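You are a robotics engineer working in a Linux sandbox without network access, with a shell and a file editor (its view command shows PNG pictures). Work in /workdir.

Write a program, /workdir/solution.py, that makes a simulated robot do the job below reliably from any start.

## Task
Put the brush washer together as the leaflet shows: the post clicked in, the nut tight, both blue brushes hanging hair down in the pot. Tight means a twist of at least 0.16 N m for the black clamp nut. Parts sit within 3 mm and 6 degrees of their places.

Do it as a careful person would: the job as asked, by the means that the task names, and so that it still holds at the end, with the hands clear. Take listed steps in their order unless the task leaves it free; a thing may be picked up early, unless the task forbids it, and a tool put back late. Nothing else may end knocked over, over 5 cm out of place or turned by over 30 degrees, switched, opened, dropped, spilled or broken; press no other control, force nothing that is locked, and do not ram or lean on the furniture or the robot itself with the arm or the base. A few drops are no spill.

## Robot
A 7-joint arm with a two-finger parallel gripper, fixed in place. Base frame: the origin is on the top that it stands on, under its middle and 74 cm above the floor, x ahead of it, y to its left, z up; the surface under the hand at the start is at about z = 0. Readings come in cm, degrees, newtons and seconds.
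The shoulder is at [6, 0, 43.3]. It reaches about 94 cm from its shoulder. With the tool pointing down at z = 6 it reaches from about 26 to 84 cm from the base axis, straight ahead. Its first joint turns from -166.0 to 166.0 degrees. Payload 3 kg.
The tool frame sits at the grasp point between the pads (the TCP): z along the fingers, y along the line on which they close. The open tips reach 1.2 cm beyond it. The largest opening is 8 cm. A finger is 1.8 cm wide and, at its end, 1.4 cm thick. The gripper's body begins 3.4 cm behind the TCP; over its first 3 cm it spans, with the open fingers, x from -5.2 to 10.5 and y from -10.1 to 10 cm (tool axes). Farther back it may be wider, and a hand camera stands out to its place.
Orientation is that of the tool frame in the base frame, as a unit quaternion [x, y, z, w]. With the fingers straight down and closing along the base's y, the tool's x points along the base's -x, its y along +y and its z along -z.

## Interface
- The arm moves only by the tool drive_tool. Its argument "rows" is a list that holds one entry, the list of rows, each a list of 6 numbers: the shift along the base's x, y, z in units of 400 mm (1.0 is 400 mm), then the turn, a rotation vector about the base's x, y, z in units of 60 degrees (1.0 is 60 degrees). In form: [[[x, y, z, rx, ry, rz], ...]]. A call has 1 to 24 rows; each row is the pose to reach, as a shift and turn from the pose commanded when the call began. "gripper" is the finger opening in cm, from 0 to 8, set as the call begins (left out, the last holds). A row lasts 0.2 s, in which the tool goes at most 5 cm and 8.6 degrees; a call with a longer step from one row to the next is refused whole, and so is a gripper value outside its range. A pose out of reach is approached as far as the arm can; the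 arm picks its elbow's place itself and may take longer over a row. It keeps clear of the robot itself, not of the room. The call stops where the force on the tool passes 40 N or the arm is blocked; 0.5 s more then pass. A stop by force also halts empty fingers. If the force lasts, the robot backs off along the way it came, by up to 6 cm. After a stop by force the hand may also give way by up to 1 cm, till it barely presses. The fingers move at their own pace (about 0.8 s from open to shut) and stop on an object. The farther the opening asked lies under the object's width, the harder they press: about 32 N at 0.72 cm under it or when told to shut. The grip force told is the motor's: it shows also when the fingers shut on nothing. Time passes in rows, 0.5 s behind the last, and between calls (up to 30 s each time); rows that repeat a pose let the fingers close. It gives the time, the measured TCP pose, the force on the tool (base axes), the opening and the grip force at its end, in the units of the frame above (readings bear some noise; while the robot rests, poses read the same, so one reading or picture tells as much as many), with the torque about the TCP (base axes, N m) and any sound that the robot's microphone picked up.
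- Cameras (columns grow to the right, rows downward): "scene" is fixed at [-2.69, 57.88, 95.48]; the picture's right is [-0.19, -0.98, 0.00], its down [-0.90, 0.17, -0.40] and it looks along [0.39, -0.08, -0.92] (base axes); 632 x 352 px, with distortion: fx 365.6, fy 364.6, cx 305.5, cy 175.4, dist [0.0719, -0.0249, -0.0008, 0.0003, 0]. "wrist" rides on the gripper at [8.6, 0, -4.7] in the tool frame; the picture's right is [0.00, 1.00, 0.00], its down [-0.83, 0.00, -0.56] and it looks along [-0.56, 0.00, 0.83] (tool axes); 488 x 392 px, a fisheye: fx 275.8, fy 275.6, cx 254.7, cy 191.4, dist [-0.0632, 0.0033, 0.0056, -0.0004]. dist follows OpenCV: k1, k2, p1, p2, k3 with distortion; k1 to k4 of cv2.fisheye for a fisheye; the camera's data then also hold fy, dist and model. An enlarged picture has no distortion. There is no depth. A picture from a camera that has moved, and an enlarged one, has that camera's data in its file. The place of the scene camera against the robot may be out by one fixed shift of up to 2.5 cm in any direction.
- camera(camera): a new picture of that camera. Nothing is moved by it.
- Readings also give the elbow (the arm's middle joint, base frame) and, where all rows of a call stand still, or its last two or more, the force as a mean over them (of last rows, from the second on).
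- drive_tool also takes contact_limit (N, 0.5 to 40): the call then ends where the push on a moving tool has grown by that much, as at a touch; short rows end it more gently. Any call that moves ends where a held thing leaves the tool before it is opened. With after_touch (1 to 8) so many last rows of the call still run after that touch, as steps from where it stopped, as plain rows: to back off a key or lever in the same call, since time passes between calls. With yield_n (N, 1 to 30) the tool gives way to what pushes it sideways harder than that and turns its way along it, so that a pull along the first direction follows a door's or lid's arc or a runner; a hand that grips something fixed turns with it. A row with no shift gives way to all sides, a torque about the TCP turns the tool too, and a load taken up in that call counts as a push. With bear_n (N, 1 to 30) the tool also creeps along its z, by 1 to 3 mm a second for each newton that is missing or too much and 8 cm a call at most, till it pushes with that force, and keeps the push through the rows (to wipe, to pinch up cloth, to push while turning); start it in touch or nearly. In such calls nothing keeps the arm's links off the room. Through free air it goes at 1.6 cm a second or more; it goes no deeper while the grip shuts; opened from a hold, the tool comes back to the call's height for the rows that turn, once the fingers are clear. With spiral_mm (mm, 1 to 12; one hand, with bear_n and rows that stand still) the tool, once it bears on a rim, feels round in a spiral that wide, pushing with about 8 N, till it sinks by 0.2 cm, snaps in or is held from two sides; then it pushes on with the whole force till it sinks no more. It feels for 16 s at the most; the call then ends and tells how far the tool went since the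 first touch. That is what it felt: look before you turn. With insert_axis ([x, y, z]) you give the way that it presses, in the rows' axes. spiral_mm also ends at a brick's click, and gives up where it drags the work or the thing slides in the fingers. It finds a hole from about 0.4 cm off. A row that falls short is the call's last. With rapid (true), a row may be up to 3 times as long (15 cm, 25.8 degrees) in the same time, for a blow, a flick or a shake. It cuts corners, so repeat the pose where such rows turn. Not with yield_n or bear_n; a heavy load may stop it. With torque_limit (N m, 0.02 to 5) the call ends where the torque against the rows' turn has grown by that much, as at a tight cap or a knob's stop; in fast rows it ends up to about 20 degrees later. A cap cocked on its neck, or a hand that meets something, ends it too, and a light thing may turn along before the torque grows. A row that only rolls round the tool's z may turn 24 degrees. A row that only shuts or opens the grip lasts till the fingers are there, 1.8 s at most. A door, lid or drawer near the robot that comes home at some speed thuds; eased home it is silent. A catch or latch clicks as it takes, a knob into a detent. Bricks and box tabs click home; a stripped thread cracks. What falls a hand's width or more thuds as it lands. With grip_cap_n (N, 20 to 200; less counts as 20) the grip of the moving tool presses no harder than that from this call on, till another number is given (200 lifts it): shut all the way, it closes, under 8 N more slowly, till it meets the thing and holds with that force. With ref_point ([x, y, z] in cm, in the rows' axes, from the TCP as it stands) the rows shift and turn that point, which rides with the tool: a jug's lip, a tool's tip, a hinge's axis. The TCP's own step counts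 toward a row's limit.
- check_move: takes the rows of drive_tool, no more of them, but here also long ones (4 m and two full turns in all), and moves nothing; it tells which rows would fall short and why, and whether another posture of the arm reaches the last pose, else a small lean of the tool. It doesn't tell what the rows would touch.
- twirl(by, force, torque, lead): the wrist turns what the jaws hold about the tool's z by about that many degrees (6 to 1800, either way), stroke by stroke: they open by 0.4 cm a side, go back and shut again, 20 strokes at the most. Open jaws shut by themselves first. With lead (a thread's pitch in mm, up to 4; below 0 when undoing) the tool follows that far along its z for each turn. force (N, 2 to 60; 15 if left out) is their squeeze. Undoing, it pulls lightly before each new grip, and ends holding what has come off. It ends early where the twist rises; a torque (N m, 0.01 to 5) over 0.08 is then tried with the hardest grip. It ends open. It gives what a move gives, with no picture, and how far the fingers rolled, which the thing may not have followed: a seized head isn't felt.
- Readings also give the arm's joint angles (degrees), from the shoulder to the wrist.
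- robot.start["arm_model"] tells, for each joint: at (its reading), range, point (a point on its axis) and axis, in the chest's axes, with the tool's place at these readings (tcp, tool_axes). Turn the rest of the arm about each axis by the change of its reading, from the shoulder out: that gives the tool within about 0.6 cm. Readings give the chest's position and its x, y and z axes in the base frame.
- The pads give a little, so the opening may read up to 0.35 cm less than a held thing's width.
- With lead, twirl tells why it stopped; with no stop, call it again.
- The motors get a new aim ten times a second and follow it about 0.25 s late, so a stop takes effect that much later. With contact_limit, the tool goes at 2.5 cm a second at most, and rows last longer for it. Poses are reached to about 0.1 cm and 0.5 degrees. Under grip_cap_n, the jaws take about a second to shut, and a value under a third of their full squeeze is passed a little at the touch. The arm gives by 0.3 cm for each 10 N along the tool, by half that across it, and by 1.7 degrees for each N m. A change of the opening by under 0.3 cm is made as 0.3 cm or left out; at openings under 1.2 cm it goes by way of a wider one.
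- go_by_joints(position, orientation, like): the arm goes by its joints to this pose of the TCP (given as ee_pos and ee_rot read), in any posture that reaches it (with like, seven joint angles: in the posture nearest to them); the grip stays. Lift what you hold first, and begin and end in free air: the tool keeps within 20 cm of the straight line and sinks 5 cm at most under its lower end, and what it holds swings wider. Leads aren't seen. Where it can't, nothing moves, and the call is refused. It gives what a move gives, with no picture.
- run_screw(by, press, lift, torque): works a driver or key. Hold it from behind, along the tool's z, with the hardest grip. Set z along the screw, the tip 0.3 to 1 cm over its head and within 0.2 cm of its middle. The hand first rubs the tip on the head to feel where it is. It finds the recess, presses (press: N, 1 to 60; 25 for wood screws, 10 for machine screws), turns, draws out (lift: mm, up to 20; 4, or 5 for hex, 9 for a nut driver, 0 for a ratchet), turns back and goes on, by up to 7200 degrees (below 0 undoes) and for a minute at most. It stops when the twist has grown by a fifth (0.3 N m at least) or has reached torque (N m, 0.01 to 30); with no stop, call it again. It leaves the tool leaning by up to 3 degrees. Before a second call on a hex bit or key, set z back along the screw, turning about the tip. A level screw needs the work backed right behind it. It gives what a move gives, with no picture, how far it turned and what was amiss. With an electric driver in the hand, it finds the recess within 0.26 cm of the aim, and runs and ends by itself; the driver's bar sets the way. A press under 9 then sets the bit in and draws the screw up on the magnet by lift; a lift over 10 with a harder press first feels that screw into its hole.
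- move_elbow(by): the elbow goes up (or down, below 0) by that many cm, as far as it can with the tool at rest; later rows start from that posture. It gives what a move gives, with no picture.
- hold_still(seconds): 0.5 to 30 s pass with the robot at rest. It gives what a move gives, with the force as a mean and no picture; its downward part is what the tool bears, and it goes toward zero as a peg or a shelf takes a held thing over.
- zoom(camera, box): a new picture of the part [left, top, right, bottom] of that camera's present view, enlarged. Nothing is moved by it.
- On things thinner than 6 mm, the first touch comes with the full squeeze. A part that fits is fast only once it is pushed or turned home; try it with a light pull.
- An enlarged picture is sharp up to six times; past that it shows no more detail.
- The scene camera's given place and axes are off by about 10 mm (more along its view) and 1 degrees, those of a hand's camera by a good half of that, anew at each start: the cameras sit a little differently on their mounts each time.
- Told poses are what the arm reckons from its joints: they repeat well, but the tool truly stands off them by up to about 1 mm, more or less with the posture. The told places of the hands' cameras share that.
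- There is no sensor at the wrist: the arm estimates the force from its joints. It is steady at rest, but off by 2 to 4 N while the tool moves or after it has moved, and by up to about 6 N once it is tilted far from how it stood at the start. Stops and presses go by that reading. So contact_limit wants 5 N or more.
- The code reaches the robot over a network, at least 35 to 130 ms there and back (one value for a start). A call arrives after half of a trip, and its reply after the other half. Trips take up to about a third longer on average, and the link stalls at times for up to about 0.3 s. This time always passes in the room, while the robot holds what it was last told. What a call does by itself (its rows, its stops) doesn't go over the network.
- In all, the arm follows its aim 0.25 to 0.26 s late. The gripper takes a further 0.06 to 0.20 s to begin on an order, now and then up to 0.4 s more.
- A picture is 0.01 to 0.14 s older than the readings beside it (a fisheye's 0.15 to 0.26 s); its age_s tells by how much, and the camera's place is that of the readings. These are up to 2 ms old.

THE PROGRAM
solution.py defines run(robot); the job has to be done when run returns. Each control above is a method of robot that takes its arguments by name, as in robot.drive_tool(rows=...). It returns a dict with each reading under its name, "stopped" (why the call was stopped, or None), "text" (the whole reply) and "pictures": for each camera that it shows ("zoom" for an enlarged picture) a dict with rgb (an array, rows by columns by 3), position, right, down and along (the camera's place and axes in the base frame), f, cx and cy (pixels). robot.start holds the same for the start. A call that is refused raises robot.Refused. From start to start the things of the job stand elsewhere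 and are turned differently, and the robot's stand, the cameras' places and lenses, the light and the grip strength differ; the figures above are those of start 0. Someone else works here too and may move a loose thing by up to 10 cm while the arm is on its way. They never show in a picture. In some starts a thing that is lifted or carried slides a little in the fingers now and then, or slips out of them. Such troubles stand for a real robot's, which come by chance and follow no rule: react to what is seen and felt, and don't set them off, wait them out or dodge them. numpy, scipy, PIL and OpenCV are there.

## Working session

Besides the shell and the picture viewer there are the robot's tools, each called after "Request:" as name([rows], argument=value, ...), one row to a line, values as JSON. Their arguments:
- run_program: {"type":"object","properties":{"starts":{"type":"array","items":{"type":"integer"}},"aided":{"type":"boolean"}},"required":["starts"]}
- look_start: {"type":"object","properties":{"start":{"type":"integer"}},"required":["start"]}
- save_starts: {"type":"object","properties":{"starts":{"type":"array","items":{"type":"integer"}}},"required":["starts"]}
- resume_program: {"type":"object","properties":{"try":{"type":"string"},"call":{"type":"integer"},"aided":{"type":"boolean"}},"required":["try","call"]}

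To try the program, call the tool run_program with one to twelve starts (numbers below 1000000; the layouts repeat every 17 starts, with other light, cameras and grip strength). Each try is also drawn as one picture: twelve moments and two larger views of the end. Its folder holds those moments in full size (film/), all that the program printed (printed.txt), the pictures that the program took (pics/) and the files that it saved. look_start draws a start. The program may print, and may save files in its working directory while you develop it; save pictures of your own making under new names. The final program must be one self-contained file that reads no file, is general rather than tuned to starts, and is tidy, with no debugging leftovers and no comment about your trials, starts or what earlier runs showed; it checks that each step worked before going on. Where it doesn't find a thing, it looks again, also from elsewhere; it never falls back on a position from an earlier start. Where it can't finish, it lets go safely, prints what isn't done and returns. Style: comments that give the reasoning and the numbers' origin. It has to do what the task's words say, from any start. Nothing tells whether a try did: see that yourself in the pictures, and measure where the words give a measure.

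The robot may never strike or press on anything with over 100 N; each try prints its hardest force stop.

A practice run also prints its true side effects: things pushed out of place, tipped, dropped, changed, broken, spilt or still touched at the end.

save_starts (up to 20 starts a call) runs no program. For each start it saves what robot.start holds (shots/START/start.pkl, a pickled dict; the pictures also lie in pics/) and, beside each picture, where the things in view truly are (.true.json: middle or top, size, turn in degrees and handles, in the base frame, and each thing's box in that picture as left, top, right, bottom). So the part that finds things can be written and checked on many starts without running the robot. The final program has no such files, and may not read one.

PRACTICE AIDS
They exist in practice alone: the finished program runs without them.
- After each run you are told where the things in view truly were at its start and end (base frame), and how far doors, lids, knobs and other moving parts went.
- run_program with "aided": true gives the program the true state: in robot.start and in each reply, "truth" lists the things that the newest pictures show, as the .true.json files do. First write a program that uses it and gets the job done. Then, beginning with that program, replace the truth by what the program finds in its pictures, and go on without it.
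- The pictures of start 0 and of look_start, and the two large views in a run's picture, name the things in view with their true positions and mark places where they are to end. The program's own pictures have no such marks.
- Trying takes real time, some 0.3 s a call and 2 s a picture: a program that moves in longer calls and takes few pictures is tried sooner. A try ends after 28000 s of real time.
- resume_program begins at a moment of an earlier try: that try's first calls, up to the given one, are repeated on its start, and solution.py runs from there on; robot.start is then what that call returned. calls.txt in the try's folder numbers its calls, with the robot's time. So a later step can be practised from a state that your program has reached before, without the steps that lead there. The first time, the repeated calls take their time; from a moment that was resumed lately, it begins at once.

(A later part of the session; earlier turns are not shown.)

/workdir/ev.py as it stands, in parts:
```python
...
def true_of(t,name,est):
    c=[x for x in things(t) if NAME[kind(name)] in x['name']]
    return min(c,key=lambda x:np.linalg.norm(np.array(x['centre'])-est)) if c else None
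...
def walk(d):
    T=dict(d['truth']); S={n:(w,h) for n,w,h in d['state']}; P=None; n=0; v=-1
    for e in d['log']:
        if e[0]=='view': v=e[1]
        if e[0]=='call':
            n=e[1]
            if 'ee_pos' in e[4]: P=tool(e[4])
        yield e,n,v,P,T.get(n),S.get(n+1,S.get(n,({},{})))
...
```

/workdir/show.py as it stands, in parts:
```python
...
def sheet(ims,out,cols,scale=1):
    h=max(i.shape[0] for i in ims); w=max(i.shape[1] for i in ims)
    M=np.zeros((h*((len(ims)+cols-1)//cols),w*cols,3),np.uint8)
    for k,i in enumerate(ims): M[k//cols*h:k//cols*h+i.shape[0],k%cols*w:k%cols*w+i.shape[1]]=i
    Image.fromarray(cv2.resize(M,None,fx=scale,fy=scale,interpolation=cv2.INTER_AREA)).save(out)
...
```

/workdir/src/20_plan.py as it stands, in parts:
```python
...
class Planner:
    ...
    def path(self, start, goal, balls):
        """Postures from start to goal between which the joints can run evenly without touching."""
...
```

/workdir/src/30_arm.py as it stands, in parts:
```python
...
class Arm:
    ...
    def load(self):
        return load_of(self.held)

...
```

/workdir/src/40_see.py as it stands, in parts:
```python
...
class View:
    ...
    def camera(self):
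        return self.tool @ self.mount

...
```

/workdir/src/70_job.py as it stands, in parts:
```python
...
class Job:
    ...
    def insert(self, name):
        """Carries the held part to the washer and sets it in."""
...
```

```bash
cd /workdir && python ev.py 034_start611 | sed -n 1,45p | cut -c1-200; cat calls.py; python - <<'EOF'
import sys; sys.path.insert(0,'.')
from ev import *
d=load('034_start611')
last=None
for e,n,v,P,t,(w,h) in walk(d):
    if e[0]=='call' and 85<n<125:
        x=true_of(t,'sieve',0) if t else None
        print(n,e[2],{k:v for k,v in e[3].items() if k in('gripper','contact_limit')},e[4].get('clock'),e[4].get('ee_pos'),e[4].get('width'),e[4].get('gripper_force'),e[4].get('stopped'),e[4].get('heard'),x and (x['centre'],x['tilt']))
EOF
```

```text
# 034_start611 table -0.05
0 v-1 == table 0 
36 v8 calibrate 0.97 
36 v8 == pot 0 
36 v8 plan pot [2.5] [[0.0 -3.98 4.2 0.0 0.0 0.0]] 
41 v10 sight pot 0.68 [0.11 -0.01 0.01 -0.01 -0.03 -0.11] 
46 v12 near pot 0.65 0.62 [0.02 -0.01 0.01 -0.02 -0.13 0.05] 
48 v12 width pot 0.43 [ 0.01 -0.13 -1.14]  H(-0.12 -0.06 -0.02) t0
51 v14 bias 0.57 [-0.06 0.02 0.01 0.23 -0.42 0.19]  H(-0.12 0.03 -0.03) t0
55 v16 hold pot 0.57 0.46 0.43 [-0.01 -0.0 0.0 0.24 0.02 0.16]  H(-0.09 0.00 -0.04) t0
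60 v18 hold pot 0.57 0.46 0.43 [-0.0 0.0 0.02 0.09 -0.0 0.09]  H(-0.05 -0.01 -0.02) t1
61 v19 foot 0.77 [-0.02 -0.04 0.09 -0.0 0.0 0.14]  H(-0.05 -0.01 -0.02) t1 F(0.17 -0.11 -0.07)
65 v21 hold pot 0.57 0.52 0.43 [-0.0 -0.0 0.01 0.16 -0.03 0.07]  H(-0.15 0.00 -0.02) t1
65 v21 foot 0.71 [0.01 -0.03 0.11 -0.0 -0.0 0.14]  H(-0.15 0.00 -0.02) t1 F(0.19 -0.10 0.07)
67 v21 lower True 0.06 [0.0 0.05 -0.06 -0.38 -0.16 -0.09] [-0.6 -1.4 -1.6]  F(0.19 -0.10 0.07)
67 v21 miss pot 0.08 0.08 
82 v27 foot 0.82 [-0.02 0.07 0.05 0.0 -0.0 -0.44]  F(0.13 -0.12 -0.38)
82 v27 try pot 0.75 [0.04 -0.05 0.0 -0.14 -0.11 -0.03] 
82 v27 examine pot 0.75 [0.04 -0.05 0.0 -0.14 -0.11 -0.03] 
82 v27 == sieve 0 
82 v27 plan sieve [6.0] [[0.0 0.0 6.1 -39.51 147.45 9.85]] 
88 v29 sight sieve 0.77 [0.22 0.01 0.03 -0.03 -0.11 0.03] 
93 v31 near sieve 0.74 0.77 [-0.0 0.01 0.02 -0.0 -0.05 0.0] 
95 v31 width sieve 1.37 [-1.03 -0.68 -1.1 ]  H(0.04 -0.11 -0.02) t0
98 v33 bias 0.76 [-0.04 -0.0 -0.0 -0.16 -0.11 0.17]  H(0.04 -0.11 -0.02) t0
102 v35 hold sieve 0.76 0.75 1.37 [-0.01 -0.0 0.0 0.0 0.02 -0.0]  H(0.08 -0.04 -0.02) t0
103 v35 setback the sieve slipped out of the fingers 
103 v35 == sieve 1 
122 v40 foot 0.86 [0.02 -0.07 -0.03 0.0 -0.0 0.02]  F(0.20 -0.09 -0.36)
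136 v46 foot 0.84 [-0.02 0.08 0.03 -0.0 -0.0 -0.0]  F(0.12 -0.12 -0.36)
136 v46 try sieve 0.17 [0.01 0.0 -0.01 0.02 0.07 -0.03] 
136 v46 try sieve 0.17 [0.01 0.0 -0.01 0.02 0.07 -0.03] 
136 v46 try sieve 0.17 [0.01 0.0 -0.01 0.02 0.07 -0.03] 
136 v46 try sieve 0.32 [-4.53 -1.41 2.75 24.78 9.41 1.25] 
136 v46 examine sieve 0.32 [-4.53 -1.41 2.75 24.78 9.41 1.25] 
136 v46 setback the sieve was not found 
136 v46 == sieve 2 
154 v51 foot 0.87 [-0.0 -0.05 -0.03 0.0 -0.0 0.09]  F(0.18 -0.11 -0.27)
168 v57 foot 0.83 [0.01 0.05 0.04 -0.0 0.0 -0.04]  F(0.13 -0.11 -0.31)
168 v57 try sieve 0.15 [0.03 -0.01 -0.0 0.01 0.07 -0.03] 
168 v57 try sieve 0.26 [-0.13 -2.59 0.97 -0.38 -6.05 -1.55] 
168 v57 try sieve 0.26 [-0.13 -2.59 0.97 -0.38 -6.05 -1.55] 
168 v57 try sieve 0.36 [-4.21 -3.46 4.3 12.46 -104.94 88.93] 
168 v57 examine sieve 0.36 [-4.21 -3.46 4.3 12.46 -104.94 88.93] 
181 v63 foot 0.81 [-0.02 0.0 0.03 -0.0 0.0 0.04]  F(0.12 -0.13 -0.27)
import sys,pickle,glob
d=glob.glob(f'/workdir/runs/{sys.argv[1]}*')[0]; L=pickle.load(open(d+'/log.pkl','rb'))['log']; a,b=int(sys.argv[2]),int(sys.argv[3]); on=False
for e in L:
    if e[0]=='call':
        on=a<=e[1]<=b
        if on and e[2] not in('camera','zoom'):
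            o=e[4]; kw={k:v for k,v in e[3].items() if k not in('position','orientation','like')}
            print(e[1],e[2][:6],kw,o.get('clock'),o.get('ee_pos'),'F',o.get('mean force',o.get('wrist_force')),'M',o.get('moment'),'w',o.get('width'),o.get('gripper_force'),o.get('heard',''),o.get('stopped') or '',{k:v for k,v in o.items() if k not in('clock','ee_pos','ee_rot','wrist_force','mean force','moment','width','gripper_force','heard','stopped','text','joint angles','elbow','chest position','chest axes')} or '')
    elif e[0]=='say' and on: print('   >',e[1][:200].replace('\n',' '))
86 hold_still {} 133.7 [83.75, 20.85, 14.05] 3.06 0.1 None None ([87.6, 23.1, 3.5], 0)
87 camera {} None None None None None None ([87.6, 23.1, 3.5], 0)
88 zoom {} None None None None None None ([87.6, 23.1, 3.5], 0)
89 drive_tool {'contact_limit': 7.0} 137.0 [85.54, 21.8, 10.48] 3.06 0.0 None None ([87.6, 23.1, 3.5], 0)
90 drive_tool {'contact_limit': 7.0} 140.0 [87.47, 22.88, 6.39] 3.06 0.1 None None ([87.6, 23.1, 3.5], 0)
91 hold_still {} 141.1 [87.48, 22.87, 6.42] 3.06 0.0 None None ([87.6, 23.1, 3.5], 0)
92 camera {} None None None None None None ([87.6, 23.1, 3.5], 0)
93 zoom {} None None None None None None ([87.6, 23.1, 3.5], 0)
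94 drive_tool {'contact_limit': 7.0} 144.9 [87.6, 22.98, 6.14] 3.06 0.1 None None ([87.6, 23.1, 3.5], 0)
95 drive_tool {'gripper': 0} 146.1 [87.6, 22.99, 6.13] 1.37 30.5 None None ([87.6, 23.1, 3.5], 0)
96 hold_still {} 147.1 [87.6, 22.99, 6.13] 1.37 31.0 None None ([87.6, 23.1, 3.5], 0)
97 camera {} None None None None None None ([87.6, 23.1, 3.5], 0)
98 zoom {} None None None None None None ([87.6, 23.1, 3.5], 0)
99 drive_tool {} 150.2 [87.56, 23.02, 14.95] 1.37 30.6 None None ([87.6, 23.1, 12.3], 0)
100 hold_still {} 151.3 [87.56, 23.03, 14.91] 1.37 30.8 None None ([87.6, 23.1, 12.3], 0)
101 camera {} None None None None None None ([87.6, 23.1, 12.3], 0)
102 zoom {} None None None None None None ([87.6, 23.1, 12.3], 0)
103 go_by_joints {} 153.1 [91.44, 23.54, 32.17] 0.0 21.2 the held thing left the tool; the commanded pose is now the measured one thud ([108.0, 29.6, 2.3], 115)
104 drive_tool {'gripper': 3.0} 154.3 [91.46, 23.52, 32.04] 2.99 0.1 None None ([109.4, 32.9, 2.2], 117)
105 go_by_joints {} 156.3 [69.4, 22.13, 46.83] 2.99 0.0 None None ([109.8, 33.3, 2.2], 117)
106 go_by_joints {} 158.3 [37.9, 11.73, 50.03] 2.99 0.1 None None ([109.8, 33.3, 2.2], 117)
107 drive_tool {'gripper': 8.0} 159.5 [37.92, 11.75, 50.01] 7.99 0.0 None None ([109.8, 33.3, 2.2], 117)
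108 hold_still {} 160.6 [37.92, 11.75, 50.02] 7.99 0.0 None None ([109.8, 33.3, 2.2], 117)
109 camera {} None None None None None None ([109.8, 33.3, 2.2], 117)
110 go_by_joints {} 162.2 [40.04, 0.06, 49.98] 7.99 0.1 None None ([109.8, 33.3, 2.2], 117)
111 hold_still {} 163.2 [40.03, 0.1, 49.99] 7.99 0.0 None None ([109.8, 33.3, 2.2], 117)
112 camera {} None None None None None None ([109.8, 33.3, 2.2], 117)
113 go_by_joints {} 165.0 [36.91, 14.12, 50.08] 7.99 0.0 None None ([109.8, 33.3, 2.2], 117)
114 go_by_joints {} 166.5 [28.44, 25.59, 50.03] 7.99 0.1 None None ([109.8, 33.3, 2.2], 117)
115 hold_still {} 167.5 [28.43, 25.59, 50.04] 7.99 0.1 None None ([109.8, 33.3, 2.2], 117)
116 camera {} None None None None None None ([109.8, 33.3, 2.2], 117)
117 go_by_joints {} 169.3 [38.23, 10.88, 50.02] 7.99 0.1 None None ([109.8, 33.3, 2.2], 117)
118 hold_still {} 170.4 [38.16, 10.94, 50.01] 7.99 0.1 None None ([109.8, 33.3, 2.2], 117)
119 camera {} None None None None None None ([109.8, 33.3, 2.2], 117)
120 go_by_joints {} 172.1 [39.33, -6.63, 50.0] 7.99 0.0 None None ([109.8, 33.3, 2.2], 117)
121 hold_still {} 173.2 [39.35, -6.58, 49.99] 7.99 0.2 None None ([109.8, 33.3, 2.2], 117)
122 camera {} None None None None None None ([109.8, 33.3, 2.2], 117)
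123 go_by_joints {} 195.8 [50.56, 6.4, 37.67] 7.99 0.2 None None ([109.8, 33.3, 2.2], 117)
124 go_by_joints {} 197.5 [51.31, 18.61, 27.56] 7.99 0.1 None None ([109.8, 33.3, 2.2], 117)
```

View /workdir/runs/034_start611/film.png

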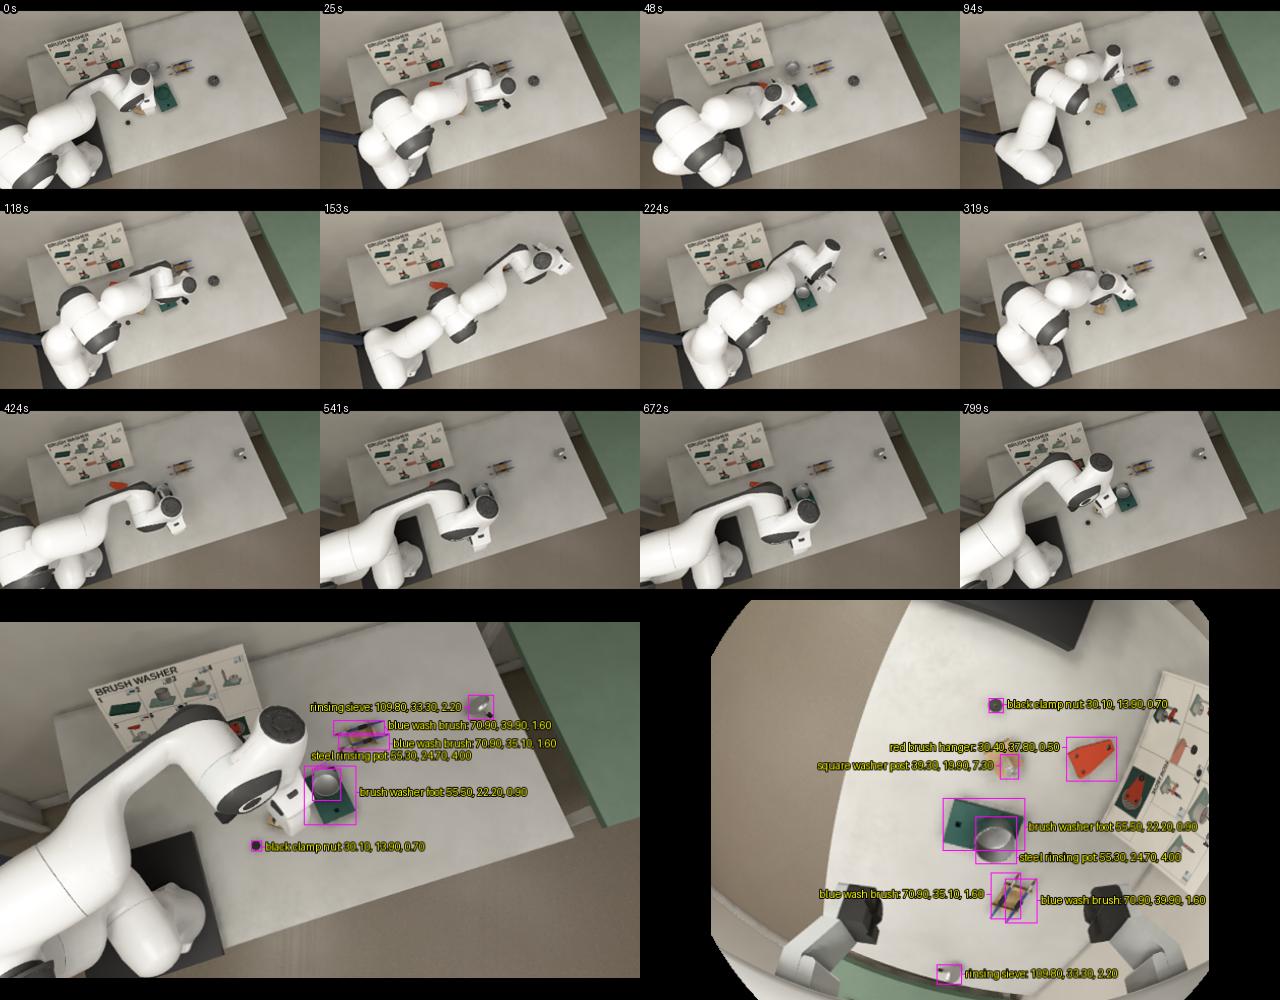

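```bash
cd /workdir && awk '{printf "%s:%s ", $1, substr($4,1,2)} NR%40==0{print ""}' runs/033_start600/calls.txt | sed -n 5,16p; cat show.py; cat runs/033_start600/pics/004_wrist.json; ls runs/033_start600/pics | grep png | sed -n 60,175p | tr '\n' ' '
```

```text
161:zo 162:zo 163:dr 164:dr 165:dr 166:dr 167:dr 168:dr 169:dr 170:dr 171:dr 172:go 173:ho 174:ca 175:zo 176:go 177:ho 178:ca 179:zo 180:go 181:go 182:ho 183:ca 184:zo 185:dr 186:go 187:go 188:go 189:ho 190:ca 191:zo 192:dr 193:dr 194:ho 195:ca 196:dr 197:dr 198:ho 199:ca 200:dr 
201:ho 202:ca 203:go 204:go 205:ho 206:ca 207:zo 208:go 209:go 210:ho 211:ca 212:dr 213:ho 214:ca 215:dr 216:dr 217:dr 218:dr 219:ho 220:ca 221:dr 222:ho 223:ca 224:go 225:go 226:ho 227:ca 228:zo 229:go 230:go 231:ho 232:ca 233:dr 234:ho 235:ca 236:dr 237:dr 238:dr 239:dr 240:ho 
241:ca 242:dr 243:dr 244:go 245:ho 246:ca 247:zo 248:go 249:ho 250:ca 251:zo 252:go 253:go 254:ho 255:ca 256:zo 257:dr 258:go 259:go 260:ho 261:ca 262:zo 263:dr 264:dr 265:ho 266:ca 267:zo 268:dr 269:dr 270:go 271:go 272:dr 273:ho 274:ca 275:go 276:ho 277:ca 278:go 279:go 280:ho 
281:ca 282:go 283:ho 284:ca 285:go 286:ho 287:ca 288:go 289:go 290:go 291:ho 292:ca 293:zo 294:go 295:go 296:go 297:ho 298:ca 299:zo 300:go 301:go 302:go 303:ho 304:ca 305:zo 306:go 307:ho 308:ca 309:zo 310:go 311:ho 312:ca 313:zo 314:go 315:go 316:ho 317:ca 318:zo 319:dr 320:go 
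321:ho 322:ca 323:zo 324:dr 325:dr 326:ho 327:ca 328:zo 329:dr 330:dr 331:ho 332:ca 333:zo 334:dr 335:ho 336:ca 337:zo 338:go 339:go 340:ho 341:ca 342:zo 343:zo 344:dr 345:ho 346:ca 347:zo 348:zo 349:dr 350:dr 351:tw 352:dr 353:tw 354:dr 355:tw 356:dr 357:dr 358:go 359:ho 360:ca 
361:zo 362:go 363:go 364:ho 365:ca 366:zo 367:go 368:ho 369:ca 370:zo 371:go 372:ho 373:ca 374:zo 375:go 376:ho 377:ca 378:zo 379:go 380:go 381:ho 382:ca 383:zo 384:dr 385:go 386:go 387:go 388:ho 389:ca 390:zo 391:dr 392:dr 393:ho 394:ca 395:dr 396:dr 397:ho 398:ca 399:dr 400:ho 
401:ca 402:go 403:go 404:go 405:ho 406:ca 407:zo 408:go 409:ho 410:ca 411:dr 412:ho 413:ca 414:dr 415:dr 416:dr 417:dr 418:ho 419:ca 420:zo 421:dr 422:dr 423:go 424:ho 425:ca 426:zo 427:go 428:ho 429:ca 430:zo 431:go 432:go 433:go 434:ho 435:ca 436:zo 437:dr 438:go 439:go 440:dr 
441:ho 442:ca 443:go 444:ho 445:ca 446:go 447:ho 448:ca 449:go 450:ho 451:ca 452:go 453:ho 454:ca 455:go 456:go 457:ho 458:ca 459:go 460:ho 461:ca 462:go 463:go 464:ho 465:ca 466:go 467:go 468:go 469:ho 470:ca 471:go 472:go 473:ho 474:ca 475:zo 476:go 477:ho 478:ca 479:zo 480:go 
481:go 482:go 483:ho 484:ca 485:zo 486:go 487:go 488:go 489:ho 490:ca 491:zo 492:go 493:ho 494:ca 495:zo 496:go 497:go 498:go 499:ho 500:ca 501:zo 502:dr 503:go 504:go 505:ho 506:ca 507:zo 508:dr 509:dr 510:ho 511:ca 512:zo 513:dr 514:dr 515:ho 516:ca 517:zo 518:dr 519:ho 520:ca 
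521:zo 522:go 523:go 524:go 525:ho 526:ca 527:zo 528:zo 529:go 530:go 531:ho 532:ca 533:zo 534:dr 535:ho 536:ca 537:zo 538:dr 539:dr 540:ho 541:ca 542:zo 543:dr 544:ho 545:ca 546:zo 547:dr 548:dr 549:ho 550:ca 551:zo 552:dr 553:ho 554:ca 555:zo 556:dr 557:dr 558:ho 559:ca 560:zo 
561:dr 562:ho 563:ca 564:zo 565:dr 566:dr 567:ho 568:ca 569:zo 570:dr 571:ho 572:ca 573:zo 574:dr 575:dr 576:ho 577:ca 578:zo 579:dr 580:ho 581:ca 582:zo 583:dr 584:dr 585:ho 586:ca 587:zo 588:dr 589:ho 590:ca 591:zo 592:dr 593:dr 594:ho 595:ca 596:zo 597:dr 598:ho 599:ca 600:zo 
601:dr 602:dr 603:ho 604:ca 605:zo 606:dr 607:ho 608:ca 609:zo 610:dr 611:dr 612:ho 613:ca 614:zo 615:dr 616:ho 617:ca 618:zo 619:dr 620:dr 621:ho 622:ca 623:zo 624:dr 625:ho 626:ca 627:zo 628:dr 629:dr 630:ho 631:ca 632:zo 633:dr 634:ho 635:ca 636:zo 637:dr 638:dr 639:ho 640:ca 
import sys,pickle,cv2,numpy as np
from PIL import Image
def sheet(ims,out,cols,scale=1):
    h=max(i.shape[0] for i in ims); w=max(i.shape[1] for i in ims)
    M=np.zeros((h*((len(ims)+cols-1)//cols),w*cols,3),np.uint8)
    for k,i in enumerate(ims): M[k//cols*h:k//cols*h+i.shape[0],k%cols*w:k%cols*w+i.shape[1]]=i
    Image.fromarray(cv2.resize(M,None,fx=scale,fy=scale,interpolation=cv2.INTER_AREA)).save(out)
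if __name__=='__main__':
    L=pickle.load(open(sys.argv[1]+'/log.pkl','rb')); ims=[]
    for i,(n,p,r) in enumerate(L):
        if len(sys.argv)>3 and not any(k in n for k in sys.argv[3:]): continue
        if n=='p': continue
        im=p['rgb'].copy(); cv2.putText(im,f'{i} {n}',(60,20),0,.6,(255,0,255),2); ims.append(im)
    sheet(ims,'tmp/a.png',4,float(sys.argv[2]))
{"position": [29.88, 12.39, 56.73], "right": [-0.4591, 0.8884, 0.0013], "down": [0.8381, 0.4327, 0.3321], "along": [0.2945, 0.1535, -0.9433], "f": 275.8, "cx": 254.7, "cy": 191.4, "fy": 275.6, "dist": [-0.0632, 0.0033, 0.0056, -0.0004], "model": "fisheye", "age_s": 0.221}1077_zoom.png 1081_wrist.png 1082_zoom.png 1085_wrist.png 1086_zoom.png 1090_wrist.png 1091_zoom.png 1094_wrist.png 1095_zoom.png 1099_wrist.png 109_wrist.png 1100_zoom.png 1103_wrist.png 1104_zoom.png 1108_wrist.png 1109_zoom.png 110_zoom.png 1112_wrist.png 1113_zoom.png 1117_wrist.png 1118_zoom.png 1121_wrist.png 1122_zoom.png 1126_wrist.png 1127_zoom.png 1130_wrist.png 1131_zoom.png 1136_wrist.png 1137_zoom.png 1140_wrist.png 1141_zoom.png 1145_wrist.png 1146_zoom.png 1149_wrist.png 1150_zoom.png 1154_wrist.png 1155_zoom.png 1158_wrist.png 1159_zoom.png 115_wrist.png 1163_wrist.png 1164_zoom.png 1167_wrist.png 1168_zoom.png 116_zoom.png 1172_wrist.png 1173_zoom.png 1176_wrist.png 1177_zoom.png 1181_wrist.png 1182_zoom.png 1185_wrist.png 1186_zoom.png 1190_wrist.png 1191_zoom.png 1194_wrist.png 1195_zoom.png 1199_wrist.png 119_wrist.png 1200_zoom.png 1203_wrist.png 1204_zoom.png 1208_wrist.png 1209_zoom.png 120_zoom.png 1212_wrist.png 1213_zoom.png 1217_wrist.png 1218_zoom.png 1221_wrist.png 1222_zoom.png 1226_wrist.png 1227_zoom.png 1230_wrist.png 1231_zoom.png 1235_wrist.png 1236_zoom.png 1239_wrist.png 1240_zoom.png 1243_wrist.png 1244_zoom.png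 1249_wrist.png 1250_zoom.png 1251_zoom.png 1255_wrist.png 1256_zoom.png 1259_wrist.png 125_wrist.png 1260_zoom.png 1264_wrist.png 1265_zoom.png 1268_wrist.png 1269_zoom.png 126_zoom.png 1273_wrist.png 1274_zoom.png 1277_wrist.png 1278_zoom.png 127_zoom.png 1282_wrist.png 1283_zoom.png 1286_wrist.png 1287_zoom.png 1291_wrist.png 1292_zoom.png 1295_wrist.png 1296_zoom.png 1300_wrist.png 1301_zoom.png 1304_wrist.png 1305_zoom.png 1309_wrist.png 130_wrist.png 1310_zoom.png 1313_wrist.png 1314_zoom.png 
```

```bash
cd /workdir && cat > pp.py <<'EOF'
# pp.py RUN cols scale call-numbers... : montage of a try's saved pictures
import sys,glob,cv2,numpy as np
from PIL import Image
from show import sheet
d=glob.glob('runs/'+sys.argv[1]+'*')[0]; ims=[]
for a in sys.argv[4:]:
    f=glob.glob(f'{d}/pics/{int(a):03d}_*.png')[0]; im=np.array(Image.open(f).convert('RGB'))
    im=cv2.resize(im,None,fx=420/im.shape[0],fy=420/im.shape[0]); cv2.putText(im,a,(5,20),0,.6,(255,0,255),2); ims.append(im[:,:523])
sheet(ims,'tmp/a.png',int(sys.argv[2]),float(sys.argv[3]))
EOF
python pp.py 033_start600 4 0.85 214 220 223 235 241 247 251 256 347 361 366 370 374 378 383 426 430 436 475 479
```

```text
Traceback (most recent call last):
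  File "/workdir/pp.py", line 7, in <module>
    f=glob.glob(f'{d}/pics/{int(a):03d}_*.png')[0]; im=np.array(Image.open(f).convert('RGB'))
      ~~~~~~~~~~~~~~~~~~~~~~~~~~~~~~~~~~~~~~~~~^^^
IndexError: list index out of range
```

View /workdir/tmp/a.png

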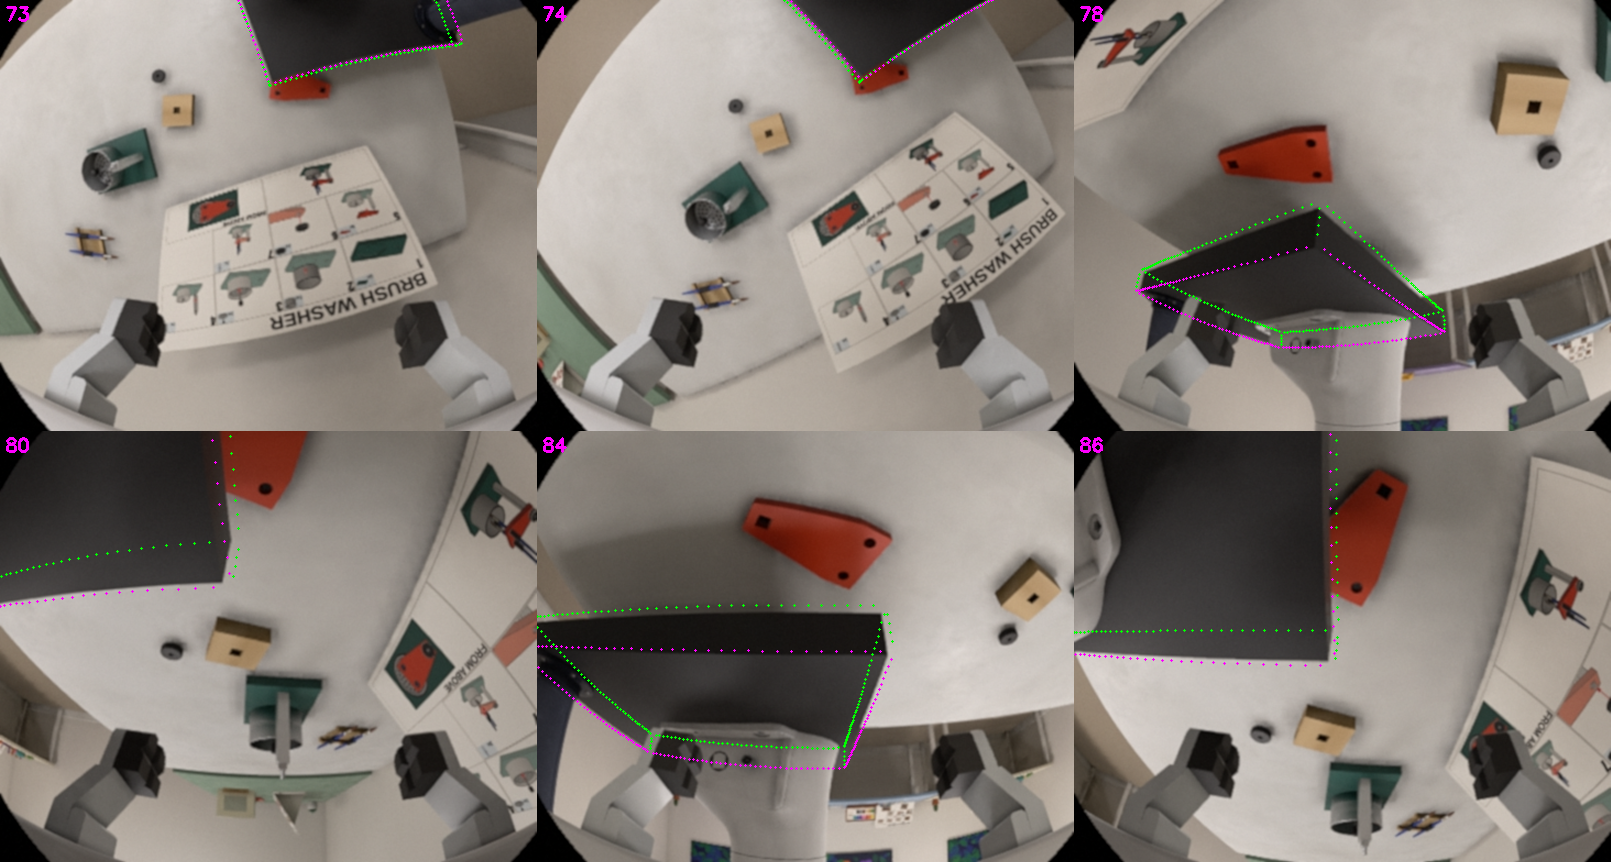

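```bash
cd /workdir && ls runs/033_start600/pics | grep png | sort -n | awk -F_ '$1>=190 && $1<=485' | sed 's/.png//; s/_wrist/w/; s/_zoom/z/' | tr '\n' ' '
```

```text
200w 201z 204w 205z 210w 211z 217w 218z 223w 227w 230w 235w 236z 240w 243w 250w 253w 258w 259z 263w 266w 273w 278w 279z 282w 283z 288w 289z 294w 295z 299w 300z 308w 311w 315w 318w 322w 328w 329z 334w 335z 340w 341z 345w 346z 349w 350z 354w 355z 359w 360z 365w 366z 370w 371z 374w 375z 379w 380z 381z 384w 385z 386z 402w 403z 407w 408z 411w 412z 415w 416z 419w 420z 424w 425z 432w 433z 437w 441w 444w 449w 450z 453w 457w 463w 464z 469w 470z 474w 475z 480w 481z 
```

```bash
cd /workdir && cat > pp.py <<'EOF'
# pp.py RUN cols scale call-numbers... : montage of a try's saved pictures
import sys,glob,cv2,numpy as np,os
from PIL import Image
from show import sheet
d=glob.glob('runs/'+sys.argv[1]+'*')[0]; ims=[]
calls=[int(l.split()[0]) for l in open(d+'/calls.txt') if l.split()[-1] in('camera','zoom')]
files=sorted((f for f in glob.glob(d+'/pics/*.png') if not os.path.basename(f).startswith('000')),key=lambda f:int(os.path.basename(f).split('_')[0]))
M=dict(zip(calls,files)); print(len(calls),len(files))
for a in sys.argv[4:]:
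    im=np.array(Image.open(M[int(a)]).convert('RGB'))
    im=cv2.resize(im,None,fx=420/im.shape[0],fy=420/im.shape[0]); cv2.putText(im,a,(5,20),0,.6,(255,0,255),2); ims.append(im[:,:523])
sheet(ims,'tmp/a.png',int(sys.argv[2]),float(sys.argv[3]))
EOF
python pp.py 033_start600 4 0.85 214 220 223 235 241 247 251 256 347 361 366 370 374 378 383 426 430 436 475 479
```

```text
684 684
```

View /workdir/tmp/a.png

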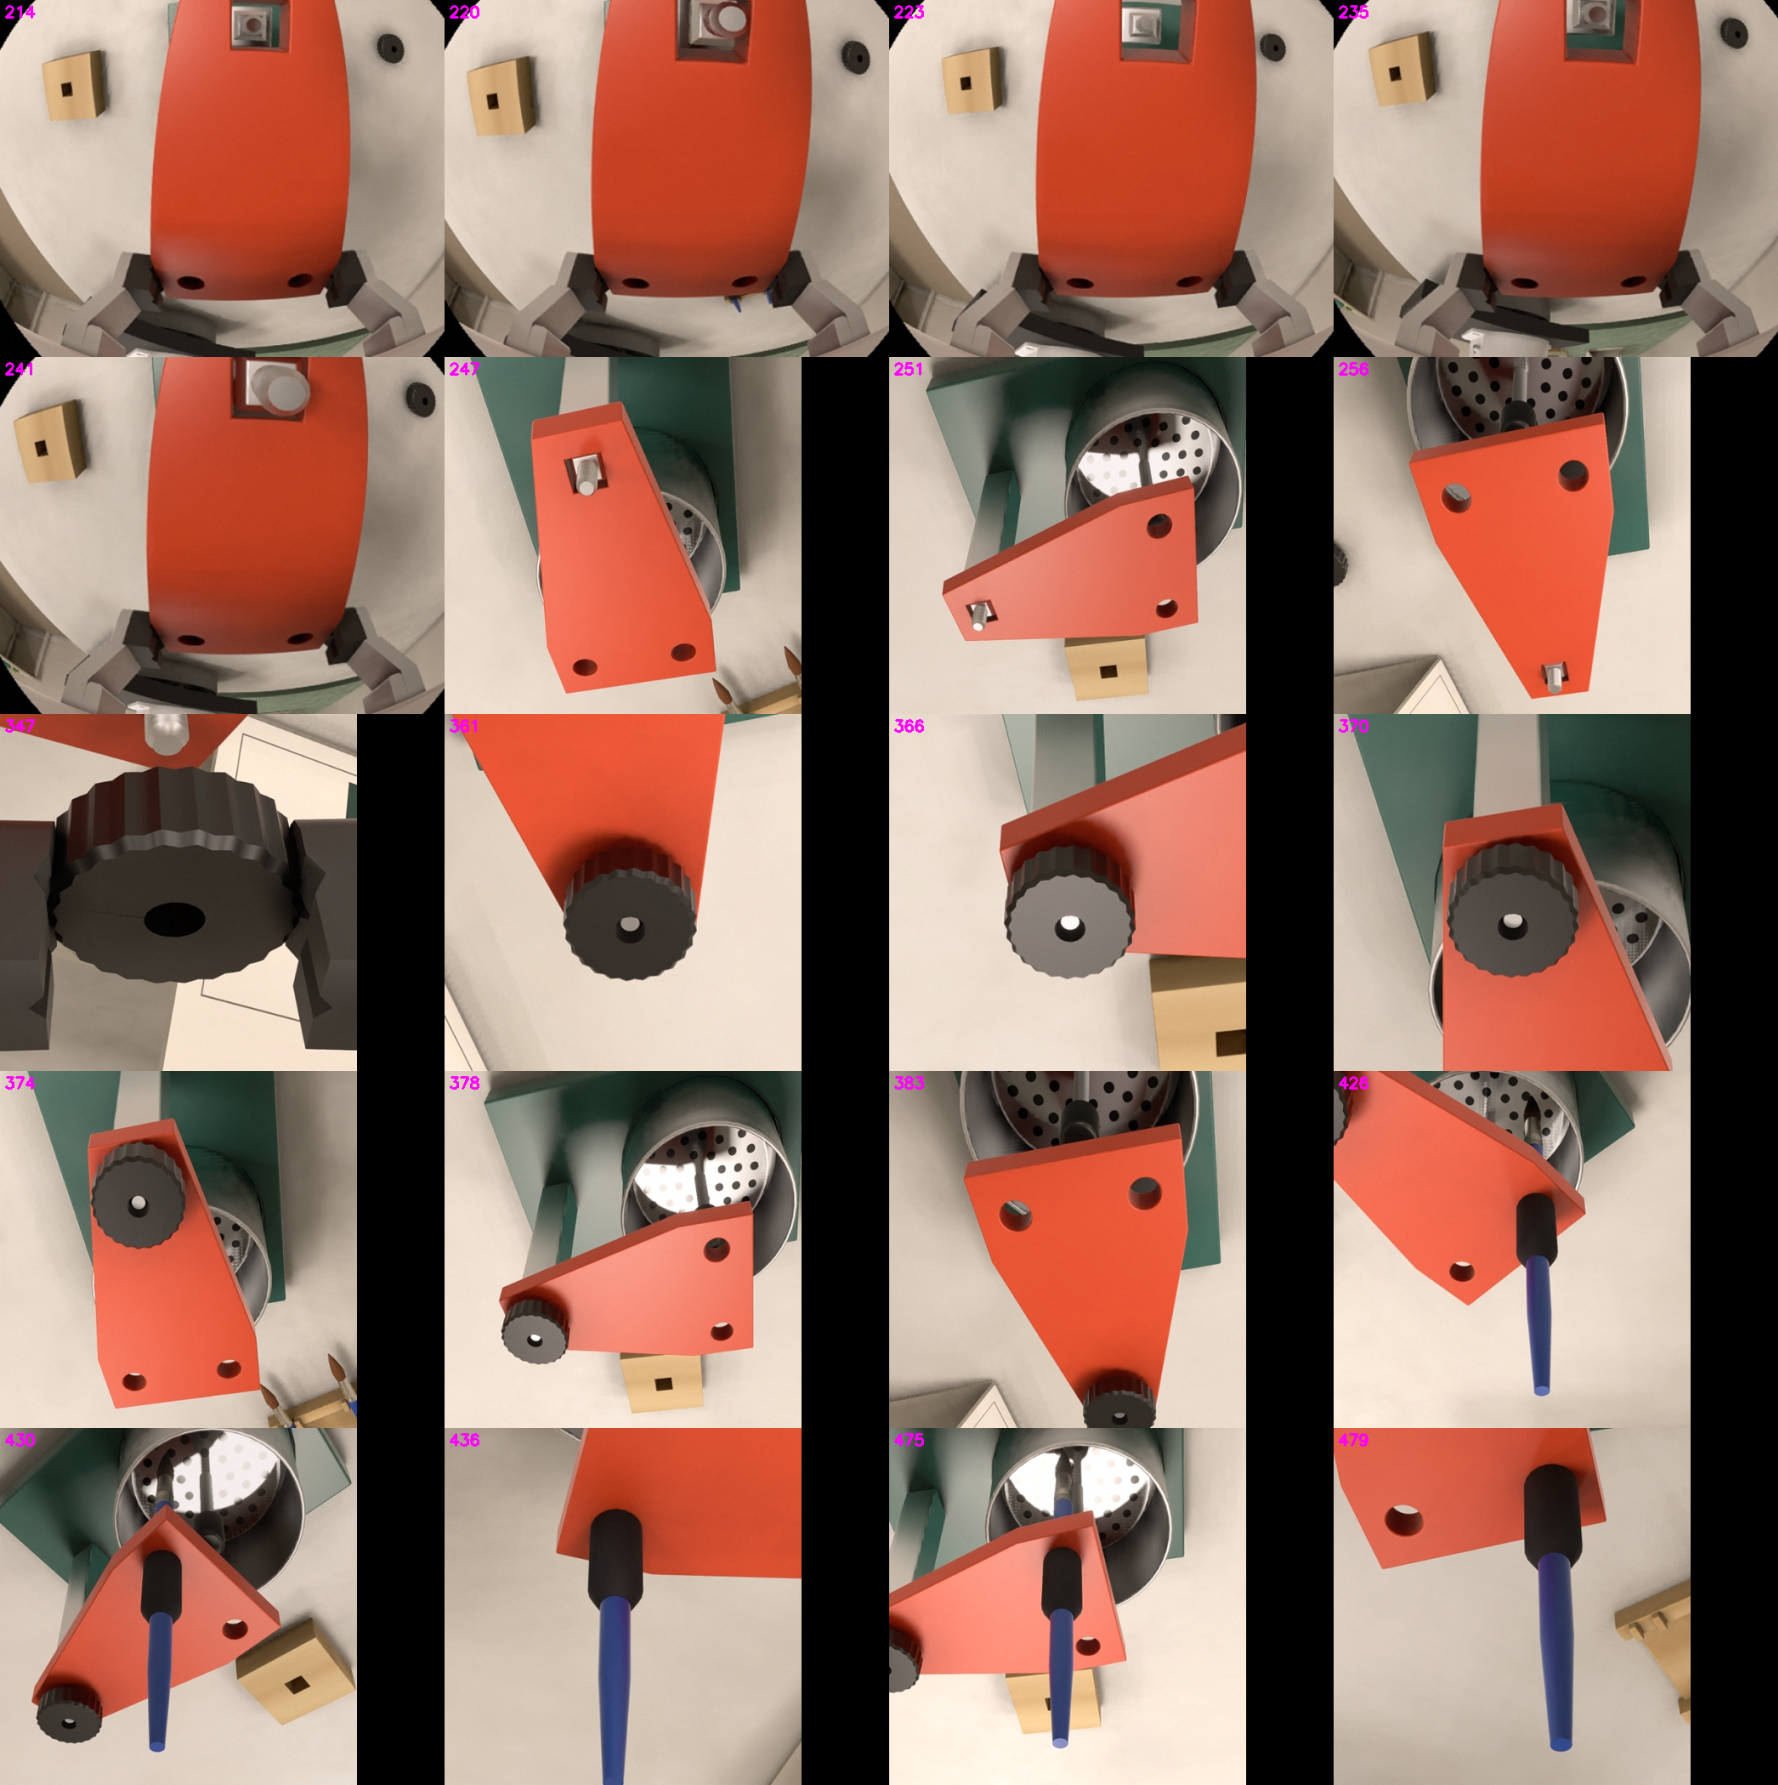

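```bash
cd /workdir && cat > solution.py <<'EOF'
def run(robot):
    r = robot.camera(camera="scene")
    t = r["truth"]
    for x in (t["things"] if isinstance(t, dict) else t):
        if any(k in x["name"] for k in ("foot", "hanger", "post", "wash brush", "nut")):
            print(x["name"], x["centre"], x.get("yaw"), x.get("tilt"))
EOF
```

```text
(no output)
```

Request:
resume_program(try="033_start600", call=256, aided=true)

```text
start 600: the program ran to its end; ended at 339 s after 1 calls; force stops 0; side effects: none; picture: runs/035_start600/film.png
truly, at the start (base frame, cm): brush washer foot middle [48.1, 22.4, 0.9], turned -139.0 degrees; steel rinsing pot middle [30.7, 17.1, 3.0], turned 61.0 degrees; rinsing sieve middle [49.5, -10.6, 3.5], turned 56.0 degrees; red brush hanger middle [64.0, 35.6, 0.5], turned -145.0 degrees; blue wash brush middle [35.7, 3.2, 1.6], turned -27.0 degrees; blue wash brush middle [39.9, 1.0, 1.6], turned -27.0 degrees; square washer post middle [39.6, 35.2, 7.3], turned -142.0 degrees; black clamp nut middle [61.5, 15.9, 0.7], turned 106.0 degrees; small peg block middle [39.6, 35.2, 1.0], turned -142.0 degrees; double brush rest middle [37.5, 1.6, 0.8], turned -118.0 degrees; leaflet middle [87.1, 32.8, 13.3], turned -136.0 degrees
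truly, at the end (base frame, cm): brush washer foot middle [48.1, 22.4, 0.9], turned -139.0 degrees; steel rinsing pot middle [46.2, 20.9, 4.0], turned 101.0 degrees; rinsing sieve middle [46.3, 20.9, 4.9], turned 96.0 degrees; red brush hanger middle [49.2, 23.4, 12.0], turned -139.0 degrees; blue wash brush middle [35.7, 3.2, 1.6], turned -27.0 degrees; blue wash brush middle [39.9, 1.0, 1.6], turned -27.0 degrees; square washer post middle [52.2, 26.1, 7.1], turned -139.0 degrees; black clamp nut middle [61.5, 15.9, 0.7], turned 106.0 degrees; small peg block middle [39.6, 35.2, 1.0], turned -142.0 degrees; double brush rest middle [37.5, 1.6, 0.8], turned -118.0 degrees
brush washer foot [48.1, 22.4, 0.9] -139.0 0
red brush hanger [49.2, 23.4, 12.0] -139.0 5
blue wash brush [35.7, 3.2, 1.6] -27.0 90
blue wash brush [39.9, 1.0, 1.6] -27.0 90
square washer post [52.2, 26.1, 7.1] -139.0 0
black clamp nut [61.5, 15.9, 0.7] 106.0 0
```

Request:
resume_program(try="033_start600", call=436, aided=true)

```text
start 600: the program ran to its end; ended at 768 s after 1 calls; force stops 0; side effects: none; picture: runs/036_start600/film.png
truly, at the start (base frame, cm): brush washer foot middle [48.1, 22.4, 0.9], turned -139.0 degrees; steel rinsing pot middle [30.7, 17.1, 3.0], turned 61.0 degrees; rinsing sieve middle [49.5, -10.6, 3.5], turned 56.0 degrees; red brush hanger middle [64.0, 35.6, 0.5], turned -145.0 degrees; blue wash brush middle [35.7, 3.2, 1.6], turned -27.0 degrees; blue wash brush middle [39.9, 1.0, 1.6], turned -27.0 degrees; square washer post middle [39.6, 35.2, 7.3], turned -142.0 degrees; black clamp nut middle [61.5, 15.9, 0.7], turned 106.0 degrees; small peg block middle [39.6, 35.2, 1.0], turned -142.0 degrees; double brush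 rest middle [37.5, 1.6, 0.8], turned -118.0 degrees; leaflet middle [87.1, 32.8, 13.3], turned -136.0 degrees
truly, at the end (base frame, cm): brush washer foot middle [48.2, 22.2, 0.9], turned -141.0 degrees; steel rinsing pot middle [46.3, 20.5, 4.0], turned 98.0 degrees; rinsing sieve middle [46.4, 20.6, 4.9], turned 94.0 degrees; red brush hanger middle [49.6, 22.8, 12.3], turned -136.0 degrees; blue wash brush middle [48.2, 18.6, 12.8], turned -103.0 degrees; blue wash brush middle [39.9, 1.0, 1.6], turned -28.0 degrees; square washer post middle [52.5, 25.6, 7.1], turned -141.0 degrees; black clamp nut middle [52.5, 25.6, 13.5], turned 138.0 degrees; small peg block middle [39.6, 35.2, 1.0], turned -142.0 degrees; double brush rest middle [37.5, 1.6, 0.8], turned -118.0 degrees
brush washer foot [48.2, 22.2, 0.9] -141.0 0
red brush hanger [49.6, 22.8, 12.3] -136.0 0
blue wash brush [48.2, 18.6, 12.8] -103.0 0
blue wash brush [39.9, 1.0, 1.6] -28.0 90
square washer post [52.5, 25.6, 7.1] -141.0 0
black clamp nut [52.5, 25.6, 13.5] 138.0 0
```

```bash
cd /workdir && cp tmp/solution_clean_v7.py solution.py
```

```text
(no output)
```

```bash
cd /workdir && cat > solution.py <<'EOF'
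def run(robot):
    s = robot.start
    print({k: v for k, v in s.items() if k in ("ee_pos", "wrist_force", "moment", "width", "stopped", "fingers rolled", "heard")})
    r = robot.camera(camera="scene")
    t = r["truth"]
    for x in (t["things"] if isinstance(t, dict) else t):
        if any(k in x["name"] for k in ("foot", "hanger", "nut")):
            print(x["name"], x["centre"], x.get("yaw"), x.get("tilt"))
EOF
```

```text
(no output)
```

Request:
resume_program(try="033_start600", call=355, aided=true)

```text
start 600: the program ran to its end; ended at 644 s after 1 calls; force stops 0; side effects: none; picture: runs/037_start600/film.png
truly, at the start (base frame, cm): brush washer foot middle [48.1, 22.4, 0.9], turned -139.0 degrees; steel rinsing pot middle [30.7, 17.1, 3.0], turned 61.0 degrees; rinsing sieve middle [49.5, -10.6, 3.5], turned 56.0 degrees; red brush hanger middle [64.0, 35.6, 0.5], turned -145.0 degrees; blue wash brush middle [35.7, 3.2, 1.6], turned -27.0 degrees; blue wash brush middle [39.9, 1.0, 1.6], turned -27.0 degrees; square washer post middle [39.6, 35.2, 7.3], turned -142.0 degrees; black clamp nut middle [61.5, 15.9, 0.7], turned 106.0 degrees; small peg block middle [39.6, 35.2, 1.0], turned -142.0 degrees; double brush rest middle [37.5, 1.6, 0.8], turned -118.0 degrees; leaflet middle [87.1, 32.8, 13.3], turned -136.0 degrees
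truly, at the end (base frame, cm): brush washer foot middle [48.1, 22.4, 0.9], turned -139.0 degrees; steel rinsing pot middle [46.2, 20.9, 4.0], turned 101.0 degrees; rinsing sieve middle [46.3, 20.9, 4.9], turned 96.0 degrees; red brush hanger middle [49.2, 23.4, 12.3], turned -140.0 degrees; blue wash brush middle [35.7, 3.2, 1.6], turned -27.0 degrees; blue wash brush middle [39.9, 1.0, 1.6], turned -27.0 degrees; square washer post middle [52.3, 26.1, 7.1], turned -139.0 degrees; black clamp nut middle [52.3, 26.1, 13.5], turned 132.0 degrees; small peg block middle [39.6, 35.2, 1.0], turned -142.0 degrees; double brush rest middle [37.5, 1.6, 0.8], turned -118.0 degrees; leaflet middle [87.1, 32.8, 13.3], turned -136.0 degrees
{'stopped': 'the twist at the wrist rose to the torque asked for', 'ee_pos': [52.21, 26.08, 14.48], 'wrist_force': [-0.3, -0.1, -0.3], 'moment': [0.11, -0.08, -0.25], 'width': 4.16, 'fingers rolled': 267.0}
brush washer foot [48.1, 22.4, 0.9] -139.0 0
red brush hanger [49.2, 23.4, 12.3] -140.0 0
black clamp nut [52.3, 26.1, 13.5] 132.0 0
```

Request:
resume_program(try="033_start600", call=417, aided=true)

```text
start 600: the program ran to its end; ended at 742 s after 1 calls; force stops 0; side effects: bw brush0 is still touched; picture: runs/038_start600/film.png
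truly, at the start (base frame, cm): brush washer foot middle [48.1, 22.4, 0.9], turned -139.0 degrees; steel rinsing pot middle [30.7, 17.1, 3.0], turned 61.0 degrees; rinsing sieve middle [49.5, -10.6, 3.5], turned 56.0 degrees; red brush hanger middle [64.0, 35.6, 0.5], turned -145.0 degrees; blue wash brush middle [35.7, 3.2, 1.6], turned -27.0 degrees; blue wash brush middle [39.9, 1.0, 1.6], turned -27.0 degrees; square washer post middle [39.6, 35.2, 7.3], turned -142.0 degrees; black clamp nut middle [61.5, 15.9, 0.7], turned 106.0 degrees; small peg block middle [39.6, 35.2, 1.0], turned -142.0 degrees; double brush rest middle [37.5, 1.6, 0.8], turned -118.0 degrees; leaflet middle [87.1, 32.8, 13.3], turned -136.0 degrees
truly, at the end (base frame, cm): brush washer foot middle [48.1, 22.4, 0.9], turned -139.0 degrees; steel rinsing pot middle [46.2, 20.9, 4.0], turned 101.0 degrees; rinsing sieve middle [46.3, 20.9, 4.9], turned 96.0 degrees; red brush hanger middle [49.2, 23.4, 12.3], turned -140.0 degrees; blue wash brush middle [47.5, 19.4, 12.8], turned 131.0 degrees; blue wash brush middle [39.9, 1.0, 1.6], turned -28.0 degrees; square washer post middle [52.3, 26.1, 7.1], turned -139.0 degrees; black clamp nut middle [52.3, 26.1, 13.5], turned 132.0 degrees; small peg block middle [39.6, 35.2, 1.0], turned -142.0 degrees; double brush rest middle [37.5, 1.6, 0.8], turned -118.0 degrees; leaflet middle [87.1, 32.8, 13.3], turned -136.0 degrees
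{'stopped': "stopped in row 13: the force on the tool changed by as much as was asked; the commanded pose now lies on the row's line, as far along as the tool got", 'ee_pos': [47.81, 19.09, 14.55], 'wrist_force': [1.1, -1.2, 0.7], 'moment': [0.41, -0.16, -0.04], 'width': 1.27}
brush washer foot [48.1, 22.4, 0.9] -139.0 0
red brush hanger [49.2, 23.4, 12.3] -140.0 0
black clamp nut [52.3, 26.1, 13.5] 132.0 0
```

```bash
cd /workdir && cp tmp/solution_clean_v7.py solution.py; sed -n '349,358p;408,424p' runs/033_start600/calls.txt | tr '\n' ';'
```

```text
349 479.8 s drive_tool;350 481.5 s drive_tool;351 543.8 s twirl;352 544.6 s drive_tool;353 606.6 s twirl;354 607.5 s drive_tool;355 643.6 s twirl;356 644.6 s drive_tool;357 646.6 s drive_tool;358 648.3 s go_by_joints;408 707.6 s go_by_joints;409 708.8 s hold_still;410 708.9 s camera;411 717.9 s drive_tool;412 719.0 s hold_still;413 719.1 s camera;414 727.8 s drive_tool;415 733.2 s drive_tool;416 738.6 s drive_tool;417 741.9 s drive_tool;418 743.0 s hold_still;419 743.1 s camera;420 748.6 s zoom;421 749.9 s drive_tool;422 751.7 s drive_tool;423 754.0 s go_by_joints;424 755.2 s hold_still;
```

```bash
cd /workdir && cat > solution.py <<'EOF'
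def run(robot):
    s = robot.start
    print({k: v for k, v in s.items() if k in ("ee_pos", "ee_rot", "wrist_force", "moment", "width", "stopped", "heard", "joint angles")})
    r = robot.camera(camera="scene")
    t = r["truth"]
    for x in (t["things"] if isinstance(t, dict) else t):
        if any(k in x["name"] for k in ("foot", "hanger", "nut")):
            print(x["name"], x["centre"], x.get("yaw"), x.get("tilt"))
EOF
python pp.py 033_start600 3 1 406 410 413 419 420 425 429 435 442
```

```text
684 684
```

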